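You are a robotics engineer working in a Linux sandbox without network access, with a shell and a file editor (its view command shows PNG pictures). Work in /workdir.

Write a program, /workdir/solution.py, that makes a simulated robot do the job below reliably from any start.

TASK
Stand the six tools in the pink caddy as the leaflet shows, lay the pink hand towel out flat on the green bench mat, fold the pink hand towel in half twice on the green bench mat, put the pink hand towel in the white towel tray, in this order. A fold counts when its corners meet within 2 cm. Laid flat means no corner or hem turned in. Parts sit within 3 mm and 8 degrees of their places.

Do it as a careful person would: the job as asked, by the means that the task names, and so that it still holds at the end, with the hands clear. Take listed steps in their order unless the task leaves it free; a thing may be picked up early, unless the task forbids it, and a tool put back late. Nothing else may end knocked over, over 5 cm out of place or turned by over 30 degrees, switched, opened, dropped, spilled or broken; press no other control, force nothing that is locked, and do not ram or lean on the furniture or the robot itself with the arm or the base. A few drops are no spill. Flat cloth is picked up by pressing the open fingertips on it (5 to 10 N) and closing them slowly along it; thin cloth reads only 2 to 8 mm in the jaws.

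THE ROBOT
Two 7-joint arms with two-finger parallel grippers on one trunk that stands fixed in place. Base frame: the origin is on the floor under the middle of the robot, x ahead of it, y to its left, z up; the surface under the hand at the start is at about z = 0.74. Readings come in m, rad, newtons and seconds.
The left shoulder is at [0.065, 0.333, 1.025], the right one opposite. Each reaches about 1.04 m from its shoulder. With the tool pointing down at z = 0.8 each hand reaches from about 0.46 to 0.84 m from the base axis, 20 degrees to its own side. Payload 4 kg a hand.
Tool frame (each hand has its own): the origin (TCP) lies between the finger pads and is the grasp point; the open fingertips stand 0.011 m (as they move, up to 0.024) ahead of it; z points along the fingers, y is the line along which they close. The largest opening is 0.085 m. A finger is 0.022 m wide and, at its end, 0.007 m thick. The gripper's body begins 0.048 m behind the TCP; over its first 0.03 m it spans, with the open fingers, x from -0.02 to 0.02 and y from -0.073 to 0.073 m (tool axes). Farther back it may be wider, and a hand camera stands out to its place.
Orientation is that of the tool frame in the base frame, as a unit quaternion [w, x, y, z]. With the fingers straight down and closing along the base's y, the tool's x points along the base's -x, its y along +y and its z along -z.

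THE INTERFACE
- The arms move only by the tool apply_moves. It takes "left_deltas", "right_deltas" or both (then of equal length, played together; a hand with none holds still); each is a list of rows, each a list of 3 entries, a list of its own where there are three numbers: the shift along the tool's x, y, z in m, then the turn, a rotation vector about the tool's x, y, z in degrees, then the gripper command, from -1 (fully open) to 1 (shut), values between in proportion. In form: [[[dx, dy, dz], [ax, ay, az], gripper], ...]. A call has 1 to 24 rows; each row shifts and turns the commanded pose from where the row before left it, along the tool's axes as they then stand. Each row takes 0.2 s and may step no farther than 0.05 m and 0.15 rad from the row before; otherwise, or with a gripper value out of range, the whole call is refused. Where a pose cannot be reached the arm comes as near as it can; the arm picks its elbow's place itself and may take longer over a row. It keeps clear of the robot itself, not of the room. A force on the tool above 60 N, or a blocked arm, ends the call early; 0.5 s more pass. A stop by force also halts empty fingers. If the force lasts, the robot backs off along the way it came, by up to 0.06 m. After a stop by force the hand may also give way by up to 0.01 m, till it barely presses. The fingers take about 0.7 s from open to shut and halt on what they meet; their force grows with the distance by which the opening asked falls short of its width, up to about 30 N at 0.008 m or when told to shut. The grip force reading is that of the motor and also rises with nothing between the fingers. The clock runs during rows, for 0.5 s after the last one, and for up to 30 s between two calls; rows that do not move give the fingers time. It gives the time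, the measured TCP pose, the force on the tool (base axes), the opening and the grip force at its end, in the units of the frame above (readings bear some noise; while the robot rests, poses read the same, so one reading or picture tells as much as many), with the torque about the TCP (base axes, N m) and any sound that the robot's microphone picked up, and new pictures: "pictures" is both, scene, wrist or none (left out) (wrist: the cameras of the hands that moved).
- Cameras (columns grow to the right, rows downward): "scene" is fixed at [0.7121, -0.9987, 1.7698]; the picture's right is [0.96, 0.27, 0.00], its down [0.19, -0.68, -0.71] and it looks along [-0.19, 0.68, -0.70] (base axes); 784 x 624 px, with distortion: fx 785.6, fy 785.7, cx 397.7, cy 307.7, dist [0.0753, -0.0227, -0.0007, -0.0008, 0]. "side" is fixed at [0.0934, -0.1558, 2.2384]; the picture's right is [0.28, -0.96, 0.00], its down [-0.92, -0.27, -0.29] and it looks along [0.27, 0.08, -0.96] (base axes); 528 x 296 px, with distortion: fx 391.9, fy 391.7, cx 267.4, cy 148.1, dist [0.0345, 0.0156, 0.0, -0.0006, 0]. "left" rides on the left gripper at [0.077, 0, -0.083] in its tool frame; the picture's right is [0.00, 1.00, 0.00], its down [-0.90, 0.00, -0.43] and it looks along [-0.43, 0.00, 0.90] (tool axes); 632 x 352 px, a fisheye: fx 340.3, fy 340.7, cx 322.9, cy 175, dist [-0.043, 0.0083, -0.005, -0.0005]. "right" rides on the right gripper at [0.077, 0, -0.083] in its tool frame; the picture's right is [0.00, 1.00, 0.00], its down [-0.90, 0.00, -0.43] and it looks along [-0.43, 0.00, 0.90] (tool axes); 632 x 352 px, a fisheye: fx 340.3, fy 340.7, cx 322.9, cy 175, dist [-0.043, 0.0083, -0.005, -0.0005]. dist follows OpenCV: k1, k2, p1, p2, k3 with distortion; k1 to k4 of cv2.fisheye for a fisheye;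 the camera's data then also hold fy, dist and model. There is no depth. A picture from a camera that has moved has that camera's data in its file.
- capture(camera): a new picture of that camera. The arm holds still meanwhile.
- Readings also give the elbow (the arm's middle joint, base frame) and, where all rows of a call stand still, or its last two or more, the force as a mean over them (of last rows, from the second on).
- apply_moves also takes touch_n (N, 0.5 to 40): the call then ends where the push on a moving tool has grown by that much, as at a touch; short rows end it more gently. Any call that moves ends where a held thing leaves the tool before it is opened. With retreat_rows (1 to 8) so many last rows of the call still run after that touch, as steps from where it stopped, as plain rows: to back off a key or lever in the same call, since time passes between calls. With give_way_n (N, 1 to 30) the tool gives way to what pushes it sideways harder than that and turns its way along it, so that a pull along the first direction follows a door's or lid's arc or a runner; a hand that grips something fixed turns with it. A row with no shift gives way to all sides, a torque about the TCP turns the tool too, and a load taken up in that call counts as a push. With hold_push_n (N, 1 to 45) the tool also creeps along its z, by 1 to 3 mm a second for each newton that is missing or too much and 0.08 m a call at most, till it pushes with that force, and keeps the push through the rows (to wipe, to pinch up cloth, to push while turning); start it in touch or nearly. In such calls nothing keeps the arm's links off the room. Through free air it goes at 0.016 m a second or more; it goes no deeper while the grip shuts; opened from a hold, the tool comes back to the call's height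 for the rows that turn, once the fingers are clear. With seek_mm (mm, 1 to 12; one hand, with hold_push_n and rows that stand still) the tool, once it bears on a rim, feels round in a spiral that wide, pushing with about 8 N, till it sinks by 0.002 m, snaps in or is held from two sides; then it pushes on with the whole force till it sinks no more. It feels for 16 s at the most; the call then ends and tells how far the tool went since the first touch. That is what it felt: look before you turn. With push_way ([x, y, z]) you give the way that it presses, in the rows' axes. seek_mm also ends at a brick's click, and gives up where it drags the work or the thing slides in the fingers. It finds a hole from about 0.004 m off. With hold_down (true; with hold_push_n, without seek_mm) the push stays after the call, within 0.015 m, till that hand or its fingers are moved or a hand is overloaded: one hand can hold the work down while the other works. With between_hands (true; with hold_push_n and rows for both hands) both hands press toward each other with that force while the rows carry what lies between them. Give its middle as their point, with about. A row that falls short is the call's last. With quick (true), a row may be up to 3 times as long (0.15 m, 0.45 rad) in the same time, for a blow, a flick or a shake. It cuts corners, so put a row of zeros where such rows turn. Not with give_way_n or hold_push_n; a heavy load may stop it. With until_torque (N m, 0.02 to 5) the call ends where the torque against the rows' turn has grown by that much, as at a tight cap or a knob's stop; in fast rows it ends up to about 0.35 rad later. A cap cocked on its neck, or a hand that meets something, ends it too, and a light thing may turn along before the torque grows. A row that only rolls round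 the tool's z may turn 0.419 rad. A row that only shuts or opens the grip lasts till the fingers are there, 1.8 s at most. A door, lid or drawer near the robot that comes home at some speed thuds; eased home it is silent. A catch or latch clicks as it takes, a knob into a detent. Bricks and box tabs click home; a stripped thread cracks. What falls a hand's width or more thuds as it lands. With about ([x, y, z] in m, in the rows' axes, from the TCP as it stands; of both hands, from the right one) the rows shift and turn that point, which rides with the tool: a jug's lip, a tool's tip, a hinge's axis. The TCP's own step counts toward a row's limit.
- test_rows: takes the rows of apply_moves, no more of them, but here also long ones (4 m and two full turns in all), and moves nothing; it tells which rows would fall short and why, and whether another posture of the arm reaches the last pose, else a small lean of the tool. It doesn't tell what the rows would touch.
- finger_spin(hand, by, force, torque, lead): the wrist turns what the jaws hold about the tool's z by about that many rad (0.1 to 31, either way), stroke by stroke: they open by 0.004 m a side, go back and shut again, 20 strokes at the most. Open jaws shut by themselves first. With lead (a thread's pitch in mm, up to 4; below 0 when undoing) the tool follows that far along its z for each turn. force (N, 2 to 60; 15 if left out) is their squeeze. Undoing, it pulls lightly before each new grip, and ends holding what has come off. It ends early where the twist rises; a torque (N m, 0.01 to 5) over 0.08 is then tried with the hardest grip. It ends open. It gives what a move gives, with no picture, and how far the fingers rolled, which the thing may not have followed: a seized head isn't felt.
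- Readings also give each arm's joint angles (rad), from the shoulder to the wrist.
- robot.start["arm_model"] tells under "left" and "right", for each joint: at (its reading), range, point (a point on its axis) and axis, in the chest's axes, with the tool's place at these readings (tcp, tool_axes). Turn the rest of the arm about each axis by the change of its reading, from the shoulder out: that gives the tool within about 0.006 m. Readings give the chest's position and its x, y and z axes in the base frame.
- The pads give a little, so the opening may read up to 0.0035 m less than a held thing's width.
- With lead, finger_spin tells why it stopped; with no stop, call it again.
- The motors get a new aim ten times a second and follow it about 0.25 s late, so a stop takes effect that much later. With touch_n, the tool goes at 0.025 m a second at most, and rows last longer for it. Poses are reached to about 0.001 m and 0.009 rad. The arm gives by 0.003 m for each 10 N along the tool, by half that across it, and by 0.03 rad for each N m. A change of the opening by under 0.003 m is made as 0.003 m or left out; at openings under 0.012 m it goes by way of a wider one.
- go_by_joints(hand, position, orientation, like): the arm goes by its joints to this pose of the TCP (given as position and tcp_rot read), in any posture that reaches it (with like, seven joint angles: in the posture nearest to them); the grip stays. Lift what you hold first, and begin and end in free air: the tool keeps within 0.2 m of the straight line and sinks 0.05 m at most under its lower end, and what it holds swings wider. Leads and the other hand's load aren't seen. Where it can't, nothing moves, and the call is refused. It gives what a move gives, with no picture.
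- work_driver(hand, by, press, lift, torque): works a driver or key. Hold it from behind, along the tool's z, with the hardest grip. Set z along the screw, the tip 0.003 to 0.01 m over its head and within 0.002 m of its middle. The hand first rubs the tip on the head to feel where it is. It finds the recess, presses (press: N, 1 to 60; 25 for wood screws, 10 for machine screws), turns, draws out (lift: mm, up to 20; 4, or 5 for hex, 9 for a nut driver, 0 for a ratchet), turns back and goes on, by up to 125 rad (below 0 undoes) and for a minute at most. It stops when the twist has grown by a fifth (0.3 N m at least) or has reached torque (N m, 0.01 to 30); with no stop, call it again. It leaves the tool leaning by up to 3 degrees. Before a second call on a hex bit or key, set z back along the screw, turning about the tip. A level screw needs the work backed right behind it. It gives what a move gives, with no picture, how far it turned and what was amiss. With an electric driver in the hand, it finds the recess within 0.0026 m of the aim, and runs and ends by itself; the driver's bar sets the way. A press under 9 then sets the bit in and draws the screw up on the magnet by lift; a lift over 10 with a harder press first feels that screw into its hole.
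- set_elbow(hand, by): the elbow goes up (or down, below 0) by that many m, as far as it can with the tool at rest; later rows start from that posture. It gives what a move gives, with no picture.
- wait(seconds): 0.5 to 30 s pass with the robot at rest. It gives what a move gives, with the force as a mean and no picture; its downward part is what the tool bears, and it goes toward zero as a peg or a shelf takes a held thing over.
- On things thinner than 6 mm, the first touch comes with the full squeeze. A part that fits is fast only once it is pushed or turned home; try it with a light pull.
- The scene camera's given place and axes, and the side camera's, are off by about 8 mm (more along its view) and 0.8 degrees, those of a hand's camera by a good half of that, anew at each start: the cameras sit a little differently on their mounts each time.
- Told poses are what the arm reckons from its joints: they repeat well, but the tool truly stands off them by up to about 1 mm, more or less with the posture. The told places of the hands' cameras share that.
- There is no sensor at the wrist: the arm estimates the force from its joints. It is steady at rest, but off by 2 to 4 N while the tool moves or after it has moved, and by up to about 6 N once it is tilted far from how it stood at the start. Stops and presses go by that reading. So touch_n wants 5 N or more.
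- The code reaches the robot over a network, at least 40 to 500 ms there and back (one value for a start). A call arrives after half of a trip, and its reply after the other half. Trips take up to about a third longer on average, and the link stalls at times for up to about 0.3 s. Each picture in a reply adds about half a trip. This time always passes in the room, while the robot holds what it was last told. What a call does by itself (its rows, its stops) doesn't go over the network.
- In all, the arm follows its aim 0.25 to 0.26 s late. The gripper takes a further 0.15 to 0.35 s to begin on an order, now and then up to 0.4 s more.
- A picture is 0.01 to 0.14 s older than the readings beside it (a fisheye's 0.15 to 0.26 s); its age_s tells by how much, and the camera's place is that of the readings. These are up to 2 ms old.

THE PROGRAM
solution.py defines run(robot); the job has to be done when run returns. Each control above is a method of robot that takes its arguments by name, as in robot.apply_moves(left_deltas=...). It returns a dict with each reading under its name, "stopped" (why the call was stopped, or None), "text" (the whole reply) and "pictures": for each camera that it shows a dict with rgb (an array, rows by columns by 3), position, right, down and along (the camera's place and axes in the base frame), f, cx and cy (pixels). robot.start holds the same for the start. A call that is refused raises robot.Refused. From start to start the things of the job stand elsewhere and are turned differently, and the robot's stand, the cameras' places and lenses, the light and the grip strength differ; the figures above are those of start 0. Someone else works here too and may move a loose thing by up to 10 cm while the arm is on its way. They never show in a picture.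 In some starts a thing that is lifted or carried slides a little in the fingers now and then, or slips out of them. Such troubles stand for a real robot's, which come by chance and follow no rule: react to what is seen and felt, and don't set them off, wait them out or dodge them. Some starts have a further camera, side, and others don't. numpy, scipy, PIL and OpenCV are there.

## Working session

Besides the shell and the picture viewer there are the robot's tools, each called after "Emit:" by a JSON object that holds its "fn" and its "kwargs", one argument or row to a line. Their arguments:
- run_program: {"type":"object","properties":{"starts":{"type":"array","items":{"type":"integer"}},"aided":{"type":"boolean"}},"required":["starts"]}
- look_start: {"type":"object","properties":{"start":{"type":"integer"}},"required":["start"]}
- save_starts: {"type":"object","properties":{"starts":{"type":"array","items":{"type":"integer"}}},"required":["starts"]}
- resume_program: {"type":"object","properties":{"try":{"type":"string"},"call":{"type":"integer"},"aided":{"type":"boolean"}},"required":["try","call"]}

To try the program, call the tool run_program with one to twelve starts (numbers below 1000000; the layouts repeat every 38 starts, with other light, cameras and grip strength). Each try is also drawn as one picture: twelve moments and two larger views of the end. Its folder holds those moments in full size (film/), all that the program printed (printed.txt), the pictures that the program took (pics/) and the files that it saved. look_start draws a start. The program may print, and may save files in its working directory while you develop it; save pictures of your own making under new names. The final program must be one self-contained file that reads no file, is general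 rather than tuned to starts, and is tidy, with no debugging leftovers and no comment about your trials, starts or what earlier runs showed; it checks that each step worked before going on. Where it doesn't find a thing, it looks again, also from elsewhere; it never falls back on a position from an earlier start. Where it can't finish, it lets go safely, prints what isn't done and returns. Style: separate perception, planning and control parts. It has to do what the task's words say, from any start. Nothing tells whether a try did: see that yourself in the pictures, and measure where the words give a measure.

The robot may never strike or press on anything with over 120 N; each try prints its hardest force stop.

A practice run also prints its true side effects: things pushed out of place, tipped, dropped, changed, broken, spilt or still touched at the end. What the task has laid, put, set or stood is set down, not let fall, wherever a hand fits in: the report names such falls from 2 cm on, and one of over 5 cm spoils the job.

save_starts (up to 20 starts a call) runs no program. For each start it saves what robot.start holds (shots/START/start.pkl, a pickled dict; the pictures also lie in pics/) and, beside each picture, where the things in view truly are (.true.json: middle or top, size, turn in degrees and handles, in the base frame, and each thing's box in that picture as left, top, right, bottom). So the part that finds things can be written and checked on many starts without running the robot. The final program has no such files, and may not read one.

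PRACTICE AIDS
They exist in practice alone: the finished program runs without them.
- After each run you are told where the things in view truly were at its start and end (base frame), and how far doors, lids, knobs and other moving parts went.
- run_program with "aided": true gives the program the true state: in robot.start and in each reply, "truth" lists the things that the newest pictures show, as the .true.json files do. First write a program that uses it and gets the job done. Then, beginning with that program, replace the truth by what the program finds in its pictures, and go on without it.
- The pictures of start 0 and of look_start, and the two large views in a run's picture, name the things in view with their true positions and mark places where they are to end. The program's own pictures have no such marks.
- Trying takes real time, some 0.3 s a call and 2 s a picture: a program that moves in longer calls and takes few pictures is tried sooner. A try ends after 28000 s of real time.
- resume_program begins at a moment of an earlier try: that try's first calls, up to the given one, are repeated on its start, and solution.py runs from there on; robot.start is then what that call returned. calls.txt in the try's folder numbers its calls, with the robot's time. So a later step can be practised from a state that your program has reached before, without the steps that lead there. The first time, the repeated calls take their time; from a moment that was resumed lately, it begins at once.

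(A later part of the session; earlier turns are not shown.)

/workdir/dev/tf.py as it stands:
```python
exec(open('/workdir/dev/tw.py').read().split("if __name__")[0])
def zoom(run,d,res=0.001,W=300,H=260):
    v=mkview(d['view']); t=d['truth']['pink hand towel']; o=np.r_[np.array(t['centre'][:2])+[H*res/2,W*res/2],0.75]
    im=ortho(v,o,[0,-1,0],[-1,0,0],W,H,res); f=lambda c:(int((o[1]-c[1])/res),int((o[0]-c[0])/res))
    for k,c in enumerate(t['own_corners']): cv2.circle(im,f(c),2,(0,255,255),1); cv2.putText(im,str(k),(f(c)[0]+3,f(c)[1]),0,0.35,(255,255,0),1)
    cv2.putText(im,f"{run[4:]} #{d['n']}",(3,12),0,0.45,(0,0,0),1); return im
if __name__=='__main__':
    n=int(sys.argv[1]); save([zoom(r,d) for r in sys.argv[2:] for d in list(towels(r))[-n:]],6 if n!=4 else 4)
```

Emit:
{"fn": "run_program", "kwargs": {
  "starts": [1,2,3,5,7,8,9,10,11,12,14,15],
  "aided": true
}}

```text
start 1: the program ran to its end; ended at 408 s after 132 calls; force stops 0; side effects: none; picture: runs/050_start1/film.png
truly, at the start (base frame, m): manicure caddy middle [0.704, 0.212, 0.76], turned -62.0 degrees; almond oil bottle middle [0.503, 0.072, 0.78], turned 151.0 degrees; shine block middle [0.565, 0.293, 0.785], turned -59.0 degrees; glass nail file middle [0.508, 0.148, 0.806], turned -90.0 degrees; dusting brush middle [0.449, 0.173, 0.789], turned 29.0 degrees; corrector pen middle [0.509, 0.23, 0.8], turned -90.0 degrees; balm stick middle [0.508, 0.27, 0.781], turned -90.0 degrees; pink hand towel middle [0.581, -0.135, 0.756], its own corners [[0.567, -0.107, 0.743], [0.521, -0.209, 0.743], [0.729, -0.183, 0.743], [0.679, 0.009, 0.745]], 47% lying open; green bench mat top [0.638, -0.12, 0.74], turned -90.0 degrees; towel tray top [0.624, -0.375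, 0.744], turned -110.0 degrees; left manicure caddy parts board middle [0.508, 0.21, 0.752], turned -90.0 degrees; white towel tray middle [0.624, -0.375, 0.755], turned -110.0 degrees
truly, at the end (base frame, m): manicure caddy middle [0.704, 0.212, 0.76], turned -62.0 degrees; almond oil bottle middle [0.503, 0.072, 0.78], turned 151.0 degrees; shine block middle [0.565, 0.293, 0.785], turned -59.0 degrees; glass nail file middle [0.508, 0.148, 0.806], turned -90.0 degrees; dusting brush middle [0.449, 0.173, 0.789], turned 29.0 degrees; corrector pen middle [0.509, 0.23, 0.8], turned -90.0 degrees; balm stick middle [0.508, 0.27, 0.781], turned -90.0 degrees; pink hand towel middle [0.623, -0.366, 0.759], its own corners [[0.722, -0.356, 0.753], [0.722, -0.329, 0.755], [0.719, -0.343, 0.767], [0.724, -0.357, 0.747]], 24% lying open; green bench mat top [0.638, -0.12, 0.74], turned -90.0 degrees; towel tray top [0.624, -0.376, 0.744], turned -110.0 degrees; white towel tray middle [0.624, -0.376, 0.755], turned -110.0 degrees

start 2: the program ran to its end; ended at 352 s after 133 calls; force stops 0; side effects: none; picture: runs/050_start2/film.png
truly, at the start (base frame, m): manicure caddy middle [0.634, 0.36, 0.76], turned 92.0 degrees; almond oil bottle middle [0.563, 0.181, 0.78], turned 1.0 degrees; shine block middle [0.45, 0.292, 0.785], turned 38.0 degrees; glass nail file middle [0.508, 0.248, 0.806], turned -90.0 degrees; dusting brush middle [0.558, 0.289, 0.789], turned 0.0 degrees; corrector pen middle [0.509, 0.33, 0.8], turned -90.0 degrees; balm stick middle [0.508, 0.37, 0.781], turned -90.0 degrees; pink hand towel middle [0.6, -0.009, 0.756], its own corners [[0.589, 0.02, 0.743], [0.533, -0.082, 0.743], [0.734, -0.068,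 0.743], [0.705, 0.129, 0.745]], 44% lying open; green bench mat top [0.638, -0.02, 0.74], turned -90.0 degrees; towel tray top [0.631, -0.383, 0.744], turned -94.0 degrees; left manicure caddy parts board middle [0.508, 0.31, 0.752], turned -90.0 degrees; white towel tray middle [0.631, -0.383, 0.755], turned -94.0 degrees
truly, at the end (base frame, m): manicure caddy middle [0.634, 0.36, 0.76], turned 92.0 degrees; almond oil bottle middle [0.563, 0.181, 0.78], turned 1.0 degrees; shine block middle [0.45, 0.292, 0.785], turned 38.0 degrees; glass nail file middle [0.508, 0.248, 0.806], turned -90.0 degrees; dusting brush middle [0.558, 0.289, 0.789], turned 0.0 degrees; corrector pen middle [0.509, 0.33, 0.8], turned -90.0 degrees; balm stick middle [0.508, 0.37, 0.781], turned -90.0 degrees; pink hand towel middle [0.628, -0.37, 0.756], its own corners [[0.716, -0.309, 0.753], [0.715, -0.302, 0.758], [0.714, -0.33, 0.772], [0.72, -0.308, 0.747]], 26% lying open; green bench mat top [0.638, -0.02, 0.74], turned -90.0 degrees; towel tray top [0.631, -0.383, 0.744], turned -94.0 degrees; white towel tray middle [0.631, -0.383, 0.755], turned -94.0 degrees

start 3: the program ran to its end; ended at 298 s after 112 calls; force stops 0; side effects: none; picture: runs/050_start3/film.png
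truly, at the start (base frame, m): manicure caddy middle [0.706, 0.182, 0.76], turned 149.0 degrees; almond oil bottle middle [0.453, 0.327, 0.78], turned 55.0 degrees; shine block middle [0.527, 0.119, 0.789], turned -86.0 degrees; glass nail file middle [0.524, 0.159, 0.806], turned -86.0 degrees; dusting brush middle [0.563, 0.326, 0.789], turned 120.0 degrees; corrector pen middle [0.52, 0.241, 0.8], turned -86.0 degrees; balm stick middle [0.516, 0.281, 0.781], turned -86.0 degrees; pink hand towel middle [0.632, -0.148, 0.756], its own corners [[0.62, -0.109, 0.743], [0.563, -0.224, 0.743], [0.741, -0.284, 0.743], [0.751, -0.019, 0.746]], 49% lying open; green bench mat top [0.638, -0.12, 0.74], turned -90.0 degrees; towel tray top [0.656, -0.426, 0.744], turned -115.0 degrees; left manicure caddy parts board middle [0.52, 0.221, 0.752], turned -86.0 degrees; white towel tray middle [0.656, -0.426, 0.755], turned -115.0 degrees
truly, at the end (base frame, m): manicure caddy middle [0.706, 0.182, 0.76], turned 149.0 degrees; almond oil bottle middle [0.453, 0.327, 0.78], turned 55.0 degrees; shine block middle [0.527, 0.119, 0.789], turned -86.0 degrees; glass nail file middle [0.524, 0.159, 0.806], turned -86.0 degrees; dusting brush middle [0.563, 0.326, 0.789], turned 120.0 degrees; corrector pen middle [0.52, 0.241, 0.8], turned -86.0 degrees; balm stick middle [0.516, 0.281, 0.781], turned -86.0 degrees; pink hand towel middle [0.658, -0.415, 0.757], its own corners [[0.76, -0.386, 0.753], [0.762, -0.393, 0.76], [0.757, -0.408, 0.767], [0.766, -0.391, 0.748]], 26% lying open; green bench mat top [0.638, -0.12, 0.74], turned -90.0 degrees; towel tray top [0.656, -0.426, 0.744], turned -115.0 degrees; white towel tray middle [0.656, -0.426, 0.755], turned -115.0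 degrees

start 5: the program ran to its end; ended at 354 s after 132 calls; force stops 0; side effects: none; picture: runs/050_start5/film.png
truly, at the start (base frame, m): manicure caddy middle [0.732, 0.298, 0.76], turned 70.0 degrees; almond oil bottle middle [0.576, 0.391, 0.78], turned -121.0 degrees; shine block middle [0.502, 0.172, 0.785], turned -177.0 degrees; glass nail file middle [0.571, 0.16, 0.806], turned -92.0 degrees; dusting brush middle [0.578, 0.325, 0.793], turned -92.0 degrees; corrector pen middle [0.576, 0.242, 0.8], turned -92.0 degrees; balm stick middle [0.576, 0.282, 0.781], turned -92.0 degrees; pink hand towel middle [0.614, -0.074, 0.759], its own corners [[0.59, -0.046, 0.743], [0.582, -0.171, 0.743], [0.776, -0.061, 0.743], [0.604, 0.065, 0.765]], 38% lying open; green bench mat top [0.688, -0.07, 0.74], turned -90.0 degrees; towel tray top [0.65, -0.36, 0.744], turned -91.0 degrees; left manicure caddy parts board middle [0.574, 0.222, 0.752], turned -92.0 degrees
truly, at the end (base frame, m): manicure caddy middle [0.732, 0.298, 0.76], turned 70.0 degrees; almond oil bottle middle [0.576, 0.391, 0.78], turned -121.0 degrees; shine block middle [0.502, 0.172, 0.785], turned -177.0 degrees; glass nail file middle [0.571, 0.16, 0.806], turned -92.0 degrees; dusting brush middle [0.578, 0.325, 0.793], turned -92.0 degrees; corrector pen middle [0.576, 0.242, 0.8], turned -92.0 degrees; balm stick middle [0.576, 0.282, 0.781], turned -92.0 degrees; pink hand towel middle [0.645, -0.356, 0.756], its own corners [[0.729, -0.289, 0.752], [0.726, -0.282, 0.758], [0.714, -0.306, 0.765], [0.725, -0.283, 0.749]], 26% lying open; green bench mat top [0.688, -0.07, 0.74], turned -90.0 degrees; towel tray top [0.65, -0.36, 0.744], turned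 -91.0 degrees; white towel tray middle [0.65, -0.36, 0.755], turned -91.0 degrees

start 7: the program ran to its end; ended at 419 s after 137 calls; force stops 0; side effects: none; picture: runs/050_start7/film.png
truly, at the start (base frame, m): manicure caddy middle [0.675, 0.449, 0.76], turned -104.0 degrees; almond oil bottle middle [0.449, 0.415, 0.78], turned -90.0 degrees; shine block middle [0.452, 0.342, 0.785], turned 103.0 degrees; glass nail file middle [0.508, 0.348, 0.806], turned -90.0 degrees; dusting brush middle [0.56, 0.452, 0.789], turned 18.0 degrees; corrector pen middle [0.509, 0.43, 0.8], turned -90.0 degrees; balm stick middle [0.508, 0.47, 0.781], turned -90.0 degrees; pink hand towel middle [0.617, 0.053, 0.758], its own corners [[0.597, 0.086, 0.743], [0.569, -0.037, 0.743], [0.775, 0.042, 0.743], [0.624, 0.177, 0.746]], 36% lying open; green bench mat top [0.638, 0.08, 0.74], turned -90.0 degrees; towel tray top [0.659, -0.255, 0.744], turned -98.0 degrees; left manicure caddy parts board middle [0.508, 0.41, 0.752], turned -90.0 degrees
truly, at the end (base frame, m): manicure caddy middle [0.675, 0.449, 0.76], turned -104.0 degrees; almond oil bottle middle [0.449, 0.415, 0.78], turned -90.0 degrees; shine block middle [0.452, 0.342, 0.785], turned 103.0 degrees; glass nail file middle [0.508, 0.348, 0.806], turned -90.0 degrees; dusting brush middle [0.56, 0.452, 0.789], turned 18.0 degrees; corrector pen middle [0.509, 0.43, 0.8], turned -90.0 degrees; balm stick middle [0.508, 0.47, 0.781], turned -90.0 degrees; pink hand towel middle [0.671, -0.236, 0.757], its own corners [[0.771, -0.196, 0.753], [0.772, -0.198, 0.759], [0.769, -0.215, 0.764], [0.771, -0.196, 0.747]], 26% lying open; green bench mat top [0.638, 0.08, 0.74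], turned -90.0 degrees; towel tray top [0.659, -0.255, 0.744], turned -98.0 degrees; white towel tray middle [0.659, -0.255, 0.755], turned -98.0 degrees

start 8: the program ran to its end; ended at 465 s after 182 calls; force stops 0; side effects: none; picture: runs/050_start8/film.png
truly, at the start (base frame, m): manicure caddy middle [0.575, 0.276, 0.76], turned 84.0 degrees; almond oil bottle middle [0.408, 0.289, 0.784], turned -90.0 degrees; shine block middle [0.355, 0.313, 0.785], turned 0.0 degrees; glass nail file middle [0.408, 0.248, 0.806], turned -90.0 degrees; dusting brush middle [0.467, 0.341, 0.789], turned -90.0 degrees; corrector pen middle [0.409, 0.33, 0.8], turned -90.0 degrees; balm stick middle [0.408, 0.37, 0.781], turned -90.0 degrees; pink hand towel middle [0.475, -0.088, 0.76], its own corners [[0.477, -0.051, 0.743], [0.402, -0.155, 0.743], [0.6, -0.199, 0.743], [0.529, 0.027, 0.757]], 38% lying open; green bench mat top [0.538, -0.02, 0.74], turned -90.0 degrees; towel tray top [0.532, -0.347, 0.744], turned -68.0 degrees; left manicure caddy parts board middle [0.408, 0.31, 0.752], turned -90.0 degrees; white towel tray middle [0.532, -0.347, 0.755], turned -68.0 degrees
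truly, at the end (base frame, m): manicure caddy middle [0.575, 0.276, 0.76], turned 84.0 degrees; almond oil bottle middle [0.408, 0.289, 0.784], turned -90.0 degrees; shine block middle [0.355, 0.313, 0.785], turned 0.0 degrees; glass nail file middle [0.408, 0.248, 0.806], turned -90.0 degrees; dusting brush middle [0.467, 0.341, 0.789], turned -90.0 degrees; corrector pen middle [0.409, 0.33, 0.8], turned -90.0 degrees; balm stick middle [0.408, 0.37, 0.781], turned -90.0 degrees; pink hand towel middle [0.518, -0.33, 0.759], its own corners [[0.412, -0.282, 0.775], [0.423, -0.322, 0.765], [0.425, -0.304, 0.763], [0.427, -0.306, 0.756]], 26% lying open; green bench mat top [0.538, -0.02, 0.74], turned -90.0 degrees; towel tray top [0.532, -0.347, 0.744], turned -68.0 degrees; white towel tray middle [0.532, -0.347, 0.755], turned -68.0 degrees

start 9: the program ran to its end; ended at 370 s after 134 calls; force stops 0; side effects: none; picture: runs/050_start9/film.png
truly, at the start (base frame, m): manicure caddy middle [0.705, 0.374, 0.76], turned -50.0 degrees; almond oil bottle middle [0.541, 0.294, 0.78], turned 35.0 degrees; shine block middle [0.494, 0.348, 0.789], turned -82.0 degrees; glass nail file middle [0.489, 0.387, 0.806], turned -82.0 degrees; dusting brush middle [0.567, 0.494, 0.789], turned 76.0 degrees; corrector pen middle [0.48, 0.469, 0.8], turned -82.0 degrees; balm stick middle [0.473, 0.508, 0.781], turned -82.0 degrees; pink hand towel middle [0.633, 0.079, 0.757], its own corners [[0.625, 0.111, 0.743], [0.565, 0.012, 0.743], [0.759, 0.027, 0.743], [0.741, 0.203, 0.744]], 40% lying open; green bench mat top [0.638, 0.08, 0.74], turned -90.0 degrees; towel tray top [0.566, -0.244, 0.744], turned -91.0 degrees; left manicure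 caddy parts board middle [0.481, 0.449, 0.752], turned -82.0 degrees; white towel tray middle [0.566, -0.244, 0.755], turned -91.0 degrees
truly, at the end (base frame, m): manicure caddy middle [0.705, 0.374, 0.76], turned -50.0 degrees; almond oil bottle middle [0.541, 0.294, 0.78], turned 35.0 degrees; shine block middle [0.494, 0.348, 0.789], turned -82.0 degrees; glass nail file middle [0.489, 0.387, 0.806], turned -82.0 degrees; dusting brush middle [0.567, 0.494, 0.789], turned 76.0 degrees; corrector pen middle [0.48, 0.469, 0.8], turned -82.0 degrees; balm stick middle [0.473, 0.508, 0.781], turned -82.0 degrees; pink hand towel middle [0.559, -0.23, 0.759], its own corners [[0.64, -0.169, 0.753], [0.645, -0.166, 0.758], [0.644, -0.182, 0.764], [0.636, -0.165, 0.748]], 25% lying open; green bench mat top [0.638, 0.08, 0.74], turned -90.0 degrees; towel tray top [0.566, -0.244, 0.744], turned -91.0 degrees; white towel tray middle [0.566, -0.244, 0.755], turned -91.0 degrees

start 10: the program ran to its end; ended at 398 s after 135 calls; force stops 0; side effects: none; picture: runs/050_start10/film.png
truly, at the start (base frame, m): manicure caddy middle [0.561, 0.396, 0.76], turned -105.0 degrees; almond oil bottle middle [0.338, 0.382, 0.753], turned -105.0 degrees; shine block middle [0.435, 0.205, 0.789], turned -91.0 degrees; glass nail file middle [0.435, 0.245, 0.806], turned -90.0 degrees; dusting brush middle [0.437, 0.41, 0.793], turned -91.0 degrees; corrector pen middle [0.437, 0.327, 0.8], turned -90.0 degrees; balm stick middle [0.437, 0.367, 0.781], turned -90.0 degrees; pink hand towel middle [0.464, -0.031, 0.756], its own corners [[0.452, 0.0, 0.743], [0.395, -0.101, 0.743], [0.597, -0.092, 0.743], [0.571, 0.104, 0.745]], 43%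 lying open; green bench mat top [0.538, -0.02, 0.74], turned -90.0 degrees; towel tray top [0.472, -0.375, 0.744], turned -80.0 degrees; left manicure caddy parts board middle [0.436, 0.307, 0.752], turned -91.0 degrees
truly, at the end (base frame, m): manicure caddy middle [0.561, 0.396, 0.76], turned -105.0 degrees; almond oil bottle middle [0.338, 0.382, 0.753], turned -105.0 degrees; shine block middle [0.435, 0.205, 0.789], turned -91.0 degrees; glass nail file middle [0.435, 0.245, 0.806], turned -90.0 degrees; dusting brush middle [0.437, 0.41, 0.793], turned -91.0 degrees; corrector pen middle [0.437, 0.327, 0.8], turned -90.0 degrees; balm stick middle [0.437, 0.367, 0.781], turned -90.0 degrees; pink hand towel middle [0.473, -0.365, 0.757], its own corners [[0.376, -0.311, 0.747], [0.383, -0.332, 0.765], [0.381, -0.307, 0.758], [0.382, -0.308, 0.752]], 27% lying open; green bench mat top [0.538, -0.02, 0.74], turned -90.0 degrees; towel tray top [0.472, -0.375, 0.744], turned -80.0 degrees; white towel tray middle [0.472, -0.375, 0.755], turned -80.0 degrees

start 11: the program ran to its end; ended at 364 s after 133 calls; force stops 0; side effects: none; picture: runs/050_start11/film.png
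truly, at the start (base frame, m): manicure caddy middle [0.657, 0.207, 0.76], turned 49.0 degrees; almond oil bottle middle [0.402, 0.188, 0.78], turned 56.0 degrees; shine block middle [0.465, 0.153, 0.789], turned -89.0 degrees; glass nail file middle [0.465, 0.193, 0.806], turned -89.0 degrees; dusting brush middle [0.482, 0.397, 0.789], turned 160.0 degrees; corrector pen middle [0.465, 0.275, 0.8], turned -89.0 degrees; balm stick middle [0.463, 0.315, 0.781], turned -89.0 degrees; pink hand towel middle [0.577, -0.133, 0.757], its own corners [[0.571, -0.095, 0.743], [0.489, -0.185, 0.743], [0.696, -0.231, 0.743], [0.722, -0.033, 0.745]], 46% lying open; green bench mat top [0.588, -0.07, 0.74], turned -90.0 degrees; towel tray top [0.559, -0.391, 0.744], turned -113.0 degrees; left manicure caddy parts board middle [0.464, 0.255, 0.752], turned -89.0 degrees; white towel tray middle [0.559, -0.391, 0.755], turned -113.0 degrees
truly, at the end (base frame, m): manicure caddy middle [0.657, 0.207, 0.76], turned 49.0 degrees; almond oil bottle middle [0.402, 0.188, 0.78], turned 56.0 degrees; shine block middle [0.465, 0.153, 0.789], turned -89.0 degrees; glass nail file middle [0.465, 0.193, 0.806], turned -89.0 degrees; dusting brush middle [0.482, 0.397, 0.789], turned 160.0 degrees; corrector pen middle [0.465, 0.275, 0.8], turned -89.0 degrees; balm stick middle [0.463, 0.315, 0.781], turned -89.0 degrees; pink hand towel middle [0.562, -0.379, 0.757], its own corners [[0.505, -0.283, 0.749], [0.507, -0.296, 0.764], [0.516, -0.285, 0.759], [0.506, -0.287, 0.755]], 27% lying open; green bench mat top [0.588, -0.07, 0.74], turned -90.0 degrees; towel tray top [0.56, -0.392, 0.744], turned -112.0 degrees; white towel tray middle [0.56, -0.392, 0.755], turned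 -112.0 degrees

start 12: the program ran to its end; ended at 320 s after 114 calls; force stops 0; side effects: none; picture: runs/050_start12/film.png
truly, at the start (base frame, m): manicure caddy middle [0.592, 0.485, 0.76], turned -60.0 degrees; almond oil bottle middle [0.356, 0.526, 0.78], turned 89.0 degrees; shine block middle [0.432, 0.415, 0.789], turned -88.0 degrees; glass nail file middle [0.43, 0.455, 0.806], turned -88.0 degrees; dusting brush middle [0.352, 0.409, 0.789], turned 175.0 degrees; corrector pen middle [0.429, 0.537, 0.8], turned -88.0 degrees; balm stick middle [0.426, 0.577, 0.781], turned -88.0 degrees; pink hand towel middle [0.574, 0.147, 0.759], its own corners [[0.567, 0.175, 0.743], [0.518, 0.071, 0.743], [0.723, 0.109, 0.743], [0.606, 0.261, 0.751]], 34% lying open; green bench mat top [0.538, 0.18, 0.74], turned -90.0 degrees; towel tray top [0.509, -0.12, 0.744], turned -83.0 degrees; left manicure caddy parts board middle [0.428, 0.517, 0.752], turned -88.0 degrees; white towel tray middle [0.509, -0.12, 0.755], turned -83.0 degrees
truly, at the end (base frame, m): manicure caddy middle [0.592, 0.485, 0.76], turned -60.0 degrees; almond oil bottle middle [0.356, 0.526, 0.78], turned 89.0 degrees; shine block middle [0.432, 0.415, 0.789], turned -88.0 degrees; glass nail file middle [0.43, 0.455, 0.806], turned -88.0 degrees; dusting brush middle [0.352, 0.409, 0.789], turned 175.0 degrees; corrector pen middle [0.429, 0.537, 0.8], turned -88.0 degrees; balm stick middle [0.426, 0.577, 0.781], turned -88.0 degrees; pink hand towel middle [0.501, -0.058, 0.765], its own corners [[0.446, 0.049, 0.743], [0.438, 0.026, 0.795], [0.538, -0.067, 0.747], [0.555, 0.073, 0.748]], 40% lying open; green bench mat top [0.538, 0.18, 0.74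], turned -90.0 degrees; towel tray top [0.509, -0.12, 0.744], turned -83.0 degrees; white towel tray middle [0.509, -0.12, 0.755], turned -83.0 degrees

start 14: the program ran to its end; ended at 362 s after 135 calls; force stops 0; side effects: none; picture: runs/050_start14/film.png
truly, at the start (base frame, m): manicure caddy middle [0.577, 0.325, 0.76], turned -120.0 degrees; almond oil bottle middle [0.351, 0.444, 0.78], turned -56.0 degrees; shine block middle [0.413, 0.226, 0.789], turned -89.0 degrees; glass nail file middle [0.412, 0.266, 0.806], turned -89.0 degrees; dusting brush middle [0.351, 0.297, 0.789], turned -169.0 degrees; corrector pen middle [0.412, 0.348, 0.8], turned -89.0 degrees; balm stick middle [0.41, 0.388, 0.781], turned -89.0 degrees; pink hand towel middle [0.454, -0.056, 0.757], its own corners [[0.444, -0.033, 0.743], [0.388, -0.128, 0.743], [0.597, -0.116, 0.743], [0.569, 0.078, 0.744]], 44% lying open; green bench mat top [0.538, -0.02, 0.74], turned -90.0 degrees; towel tray top [0.543, -0.302, 0.744], turned -78.0 degrees; left manicure caddy parts board middle [0.411, 0.328, 0.752], turned -89.0 degrees; white towel tray middle [0.543, -0.302, 0.755], turned -78.0 degrees
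truly, at the end (base frame, m): manicure caddy middle [0.577, 0.325, 0.76], turned -120.0 degrees; almond oil bottle middle [0.351, 0.444, 0.78], turned -56.0 degrees; shine block middle [0.413, 0.226, 0.789], turned -89.0 degrees; glass nail file middle [0.412, 0.266, 0.806], turned -89.0 degrees; dusting brush middle [0.351, 0.297, 0.789], turned -169.0 degrees; corrector pen middle [0.412, 0.348, 0.8], turned -89.0 degrees; balm stick middle [0.41, 0.388, 0.781], turned -89.0 degrees; pink hand towel middle [0.541, -0.294, 0.758], its own corners [[0.439, -0.251, 0.748], [0.447, -0.258, 0.764], [0.45, -0.246, 0.759], [0.446, -0.249, 0.753]], 26% lying open; green bench mat top [0.538, -0.02, 0.74], turned -90.0 degrees; towel tray top [0.543, -0.302, 0.744], turned -78.0 degrees; white towel tray middle [0.543, -0.302, 0.755], turned -78.0 degrees

start 15: the program ran to its end; ended at 356 s after 135 calls; force stops 0; side effects: none; picture: runs/050_start15/film.png
truly, at the start (base frame, m): manicure caddy middle [0.703, 0.353, 0.76], turned -82.0 degrees; almond oil bottle middle [0.615, 0.149, 0.78], turned 170.0 degrees; shine block middle [0.589, 0.211, 0.789], turned -80.0 degrees; glass nail file middle [0.582, 0.251, 0.806], turned -80.0 degrees; dusting brush middle [0.525, 0.283, 0.789], turned 67.0 degrees; corrector pen middle [0.569, 0.332, 0.8], turned -80.0 degrees; balm stick middle [0.561, 0.371, 0.781], turned -80.0 degrees; pink hand towel middle [0.681, -0.091, 0.757], its own corners [[0.661, -0.066, 0.743], [0.657, -0.188, 0.743], [0.841, -0.098, 0.743], [0.716, 0.069, 0.745]], 43% lying open; green bench mat top [0.688, -0.07, 0.74], turned -90.0 degrees; towel tray top [0.675, -0.317, 0.744], turned -67.0 degrees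; left manicure caddy parts board middle [0.571, 0.312, 0.752], turned -80.0 degrees; white towel tray middle [0.675, -0.317, 0.755], turned -67.0 degrees
truly, at the end (base frame, m): manicure caddy middle [0.703, 0.353, 0.76], turned -82.0 degrees; almond oil bottle middle [0.615, 0.149, 0.78], turned 170.0 degrees; shine block middle [0.589, 0.211, 0.789], turned -80.0 degrees; glass nail file middle [0.582, 0.251, 0.806], turned -80.0 degrees; dusting brush middle [0.525, 0.283, 0.789], turned 67.0 degrees; corrector pen middle [0.569, 0.332, 0.8], turned -80.0 degrees; balm stick middle [0.561, 0.371, 0.781], turned -80.0 degrees; pink hand towel middle [0.666, -0.302, 0.757], its own corners [[0.714, -0.207, 0.753], [0.719, -0.209, 0.766], [0.721, -0.231, 0.766], [0.714, -0.202, 0.747]], 26% lying open; green bench mat top [0.688, -0.07, 0.74], turned -90.0 degrees; towel tray top [0.675, -0.317, 0.744], turned -67.0 degrees; white towel tray middle [0.675, -0.317, 0.755], turned -67.0 degrees
```

```bash
cd /workdir; python dev/st.py '050_*' | sed 's/ |w[-0-9]* g[0-9/]*//g'; python dev/tf.py 3 050_start{1,2,3,5,7,8,9,10,11,12,14,15}
```

```text
1 <f2 0.05 stow 0> 0.47 0.92 1.0 |F1 w-2 g7/7 g2/3 0.52 L-13,+4 R+0,+8 |F2 w90 g7 0.27 +5,+10 +21,+11 +4,+7 =24 ^34 |L4 w-110 g18 0.24 +0,-2 -26,-11 -12,-9 =28 ^44
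2 <f2 0.036 stow 1> 0.44 0.96 1.0 |F1 w0 g8/8 g3/4 0.52 L-6,+5 R+4,+7 |F2 w91 g7 0.28 +5,+5 +15,+11 -11,+18 =27 ^33 |L4 w-95 g15 0.26 +1,-4 -6,-5 +22,-4 =28 ^39
3 <f2 0.05 stow 2> 0.49 1.0 |F1 w0 g6/8 g4/3 0.52 L-17,+6 R+3,+11 |F2 w90 g8 0.27 +6,+16 +8,+7 -6,+6 =17 ^35 |L4 w-114 g17 0.26 -2,-8 +3,-3 +19,-1 =22 ^38
5 <f2 0.036 stow 0> 0.38 0.97 1.0 |F1 w0 g8/8 g6/3 0.52 L-2,+5 R+0,+8 |F2 w90 g8 0.27 +4,+1 +8,+4 -14,+13 =24 ^33 |L4 w-90 g16 0.26 +6,+4 -1,+1 +23,-11 =27 ^39
7 <f2 0.05 stow 1> 0.36 0.97 1.0 |F1 w-1 g7/6 g3/3 0.53 L-2,+7 R+2,+7 |F2 w90 g7 0.28 +8,+2 +10,+5 -5,+3 =15 ^33 |L4 w-98 g18 0.26 +0,+0 +2,+1 +19,+0 =19 ^39
8 <f2 0.036 stow 2> 0.38 0.76 0.93 1.0 1.0 |F1 w-180 g8/7 g4/3 0.52 L+0,-10 R-6,-4 |F2 w89 g7 0.27 +5,-7 +10,-11 -7,-4 =18 ^40 |L4 w-67 g15 0.26 +28,+5 +25,+4 +41,-5 =41 ^46
9 <f2 0.05 stow 0> 0.4 0.93 1.0 |F1 w0 g3/8 g3/3 0.51 L-3,+5 R+7,+7 |F2 w91 g7 0.27 +5,+3 +14,+0 -2,+2 =16 ^34 |L4 w-92 g16 0.25 +4,+4 +1,+9 +17,+8 =19 ^45
10 <f2 0.036 stow 1> 0.43 0.97 0.99 |F1 w-180 g7/7 g3/3 0.52 L+0,-5 R-7,-4 |F2 w90 g7 0.28 +3,-7 +0,-6 -28,-1 =32 ^59 |L4 w-79 g18 0.27 -2,+6 -3,+6 +22,+3 =25 ^50
11 <f2 0.05 stow 2> 0.46 0.95 1.0 |F1 w180 g16/11 SLIP g3/4 0.53 L-1,-7 R-4,-4 |F2 w90 g7 0.28 +4,-4 +8,-11 -3,-4 =14 ^32 |L4 w-113 g16 0.27 +3,+2 -2,+11 +11,+7 =14 ^36
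12 <f2 0.036 stow 0> 0.34 1.0 |F1 w178 g3/0 g3/0 g8 g0 SLIP 1.0 L-352,+4 R-353,+10 |F2 w86 g4 0.59 -9,-356 -221,-224 +4,-6 =356 ^39 |L4 w-82 g8 0.4 -10,+111 +127,+76 +22,-11 =148 ^62
14 <f2 0.05 stow 1> 0.44 0.93 1.0 |F1 w179 g8/8 g6/6 0.52 L-4,-8 R-8,-6 |F2 w89 g7 0.27 +6,-8 +8,-15 -6,-7 =17 ^41 |L4 w-78 g12 0.26 -1,+7 -3,+12 +9,+6 =12 ^42
15 <f2 0.036 stow 2> 0.43 1.0 1.0 |F1 w1 g3/7 g3/3 0.52 L-15,+6 R+5,+8 |F2 w91 g8 0.27 +6,+12 +2,+10 -21,+8 =27 ^34 |L4 w-67 g17 0.26 +5,-2 +8,+2 +29,-5 =30 ^40
```

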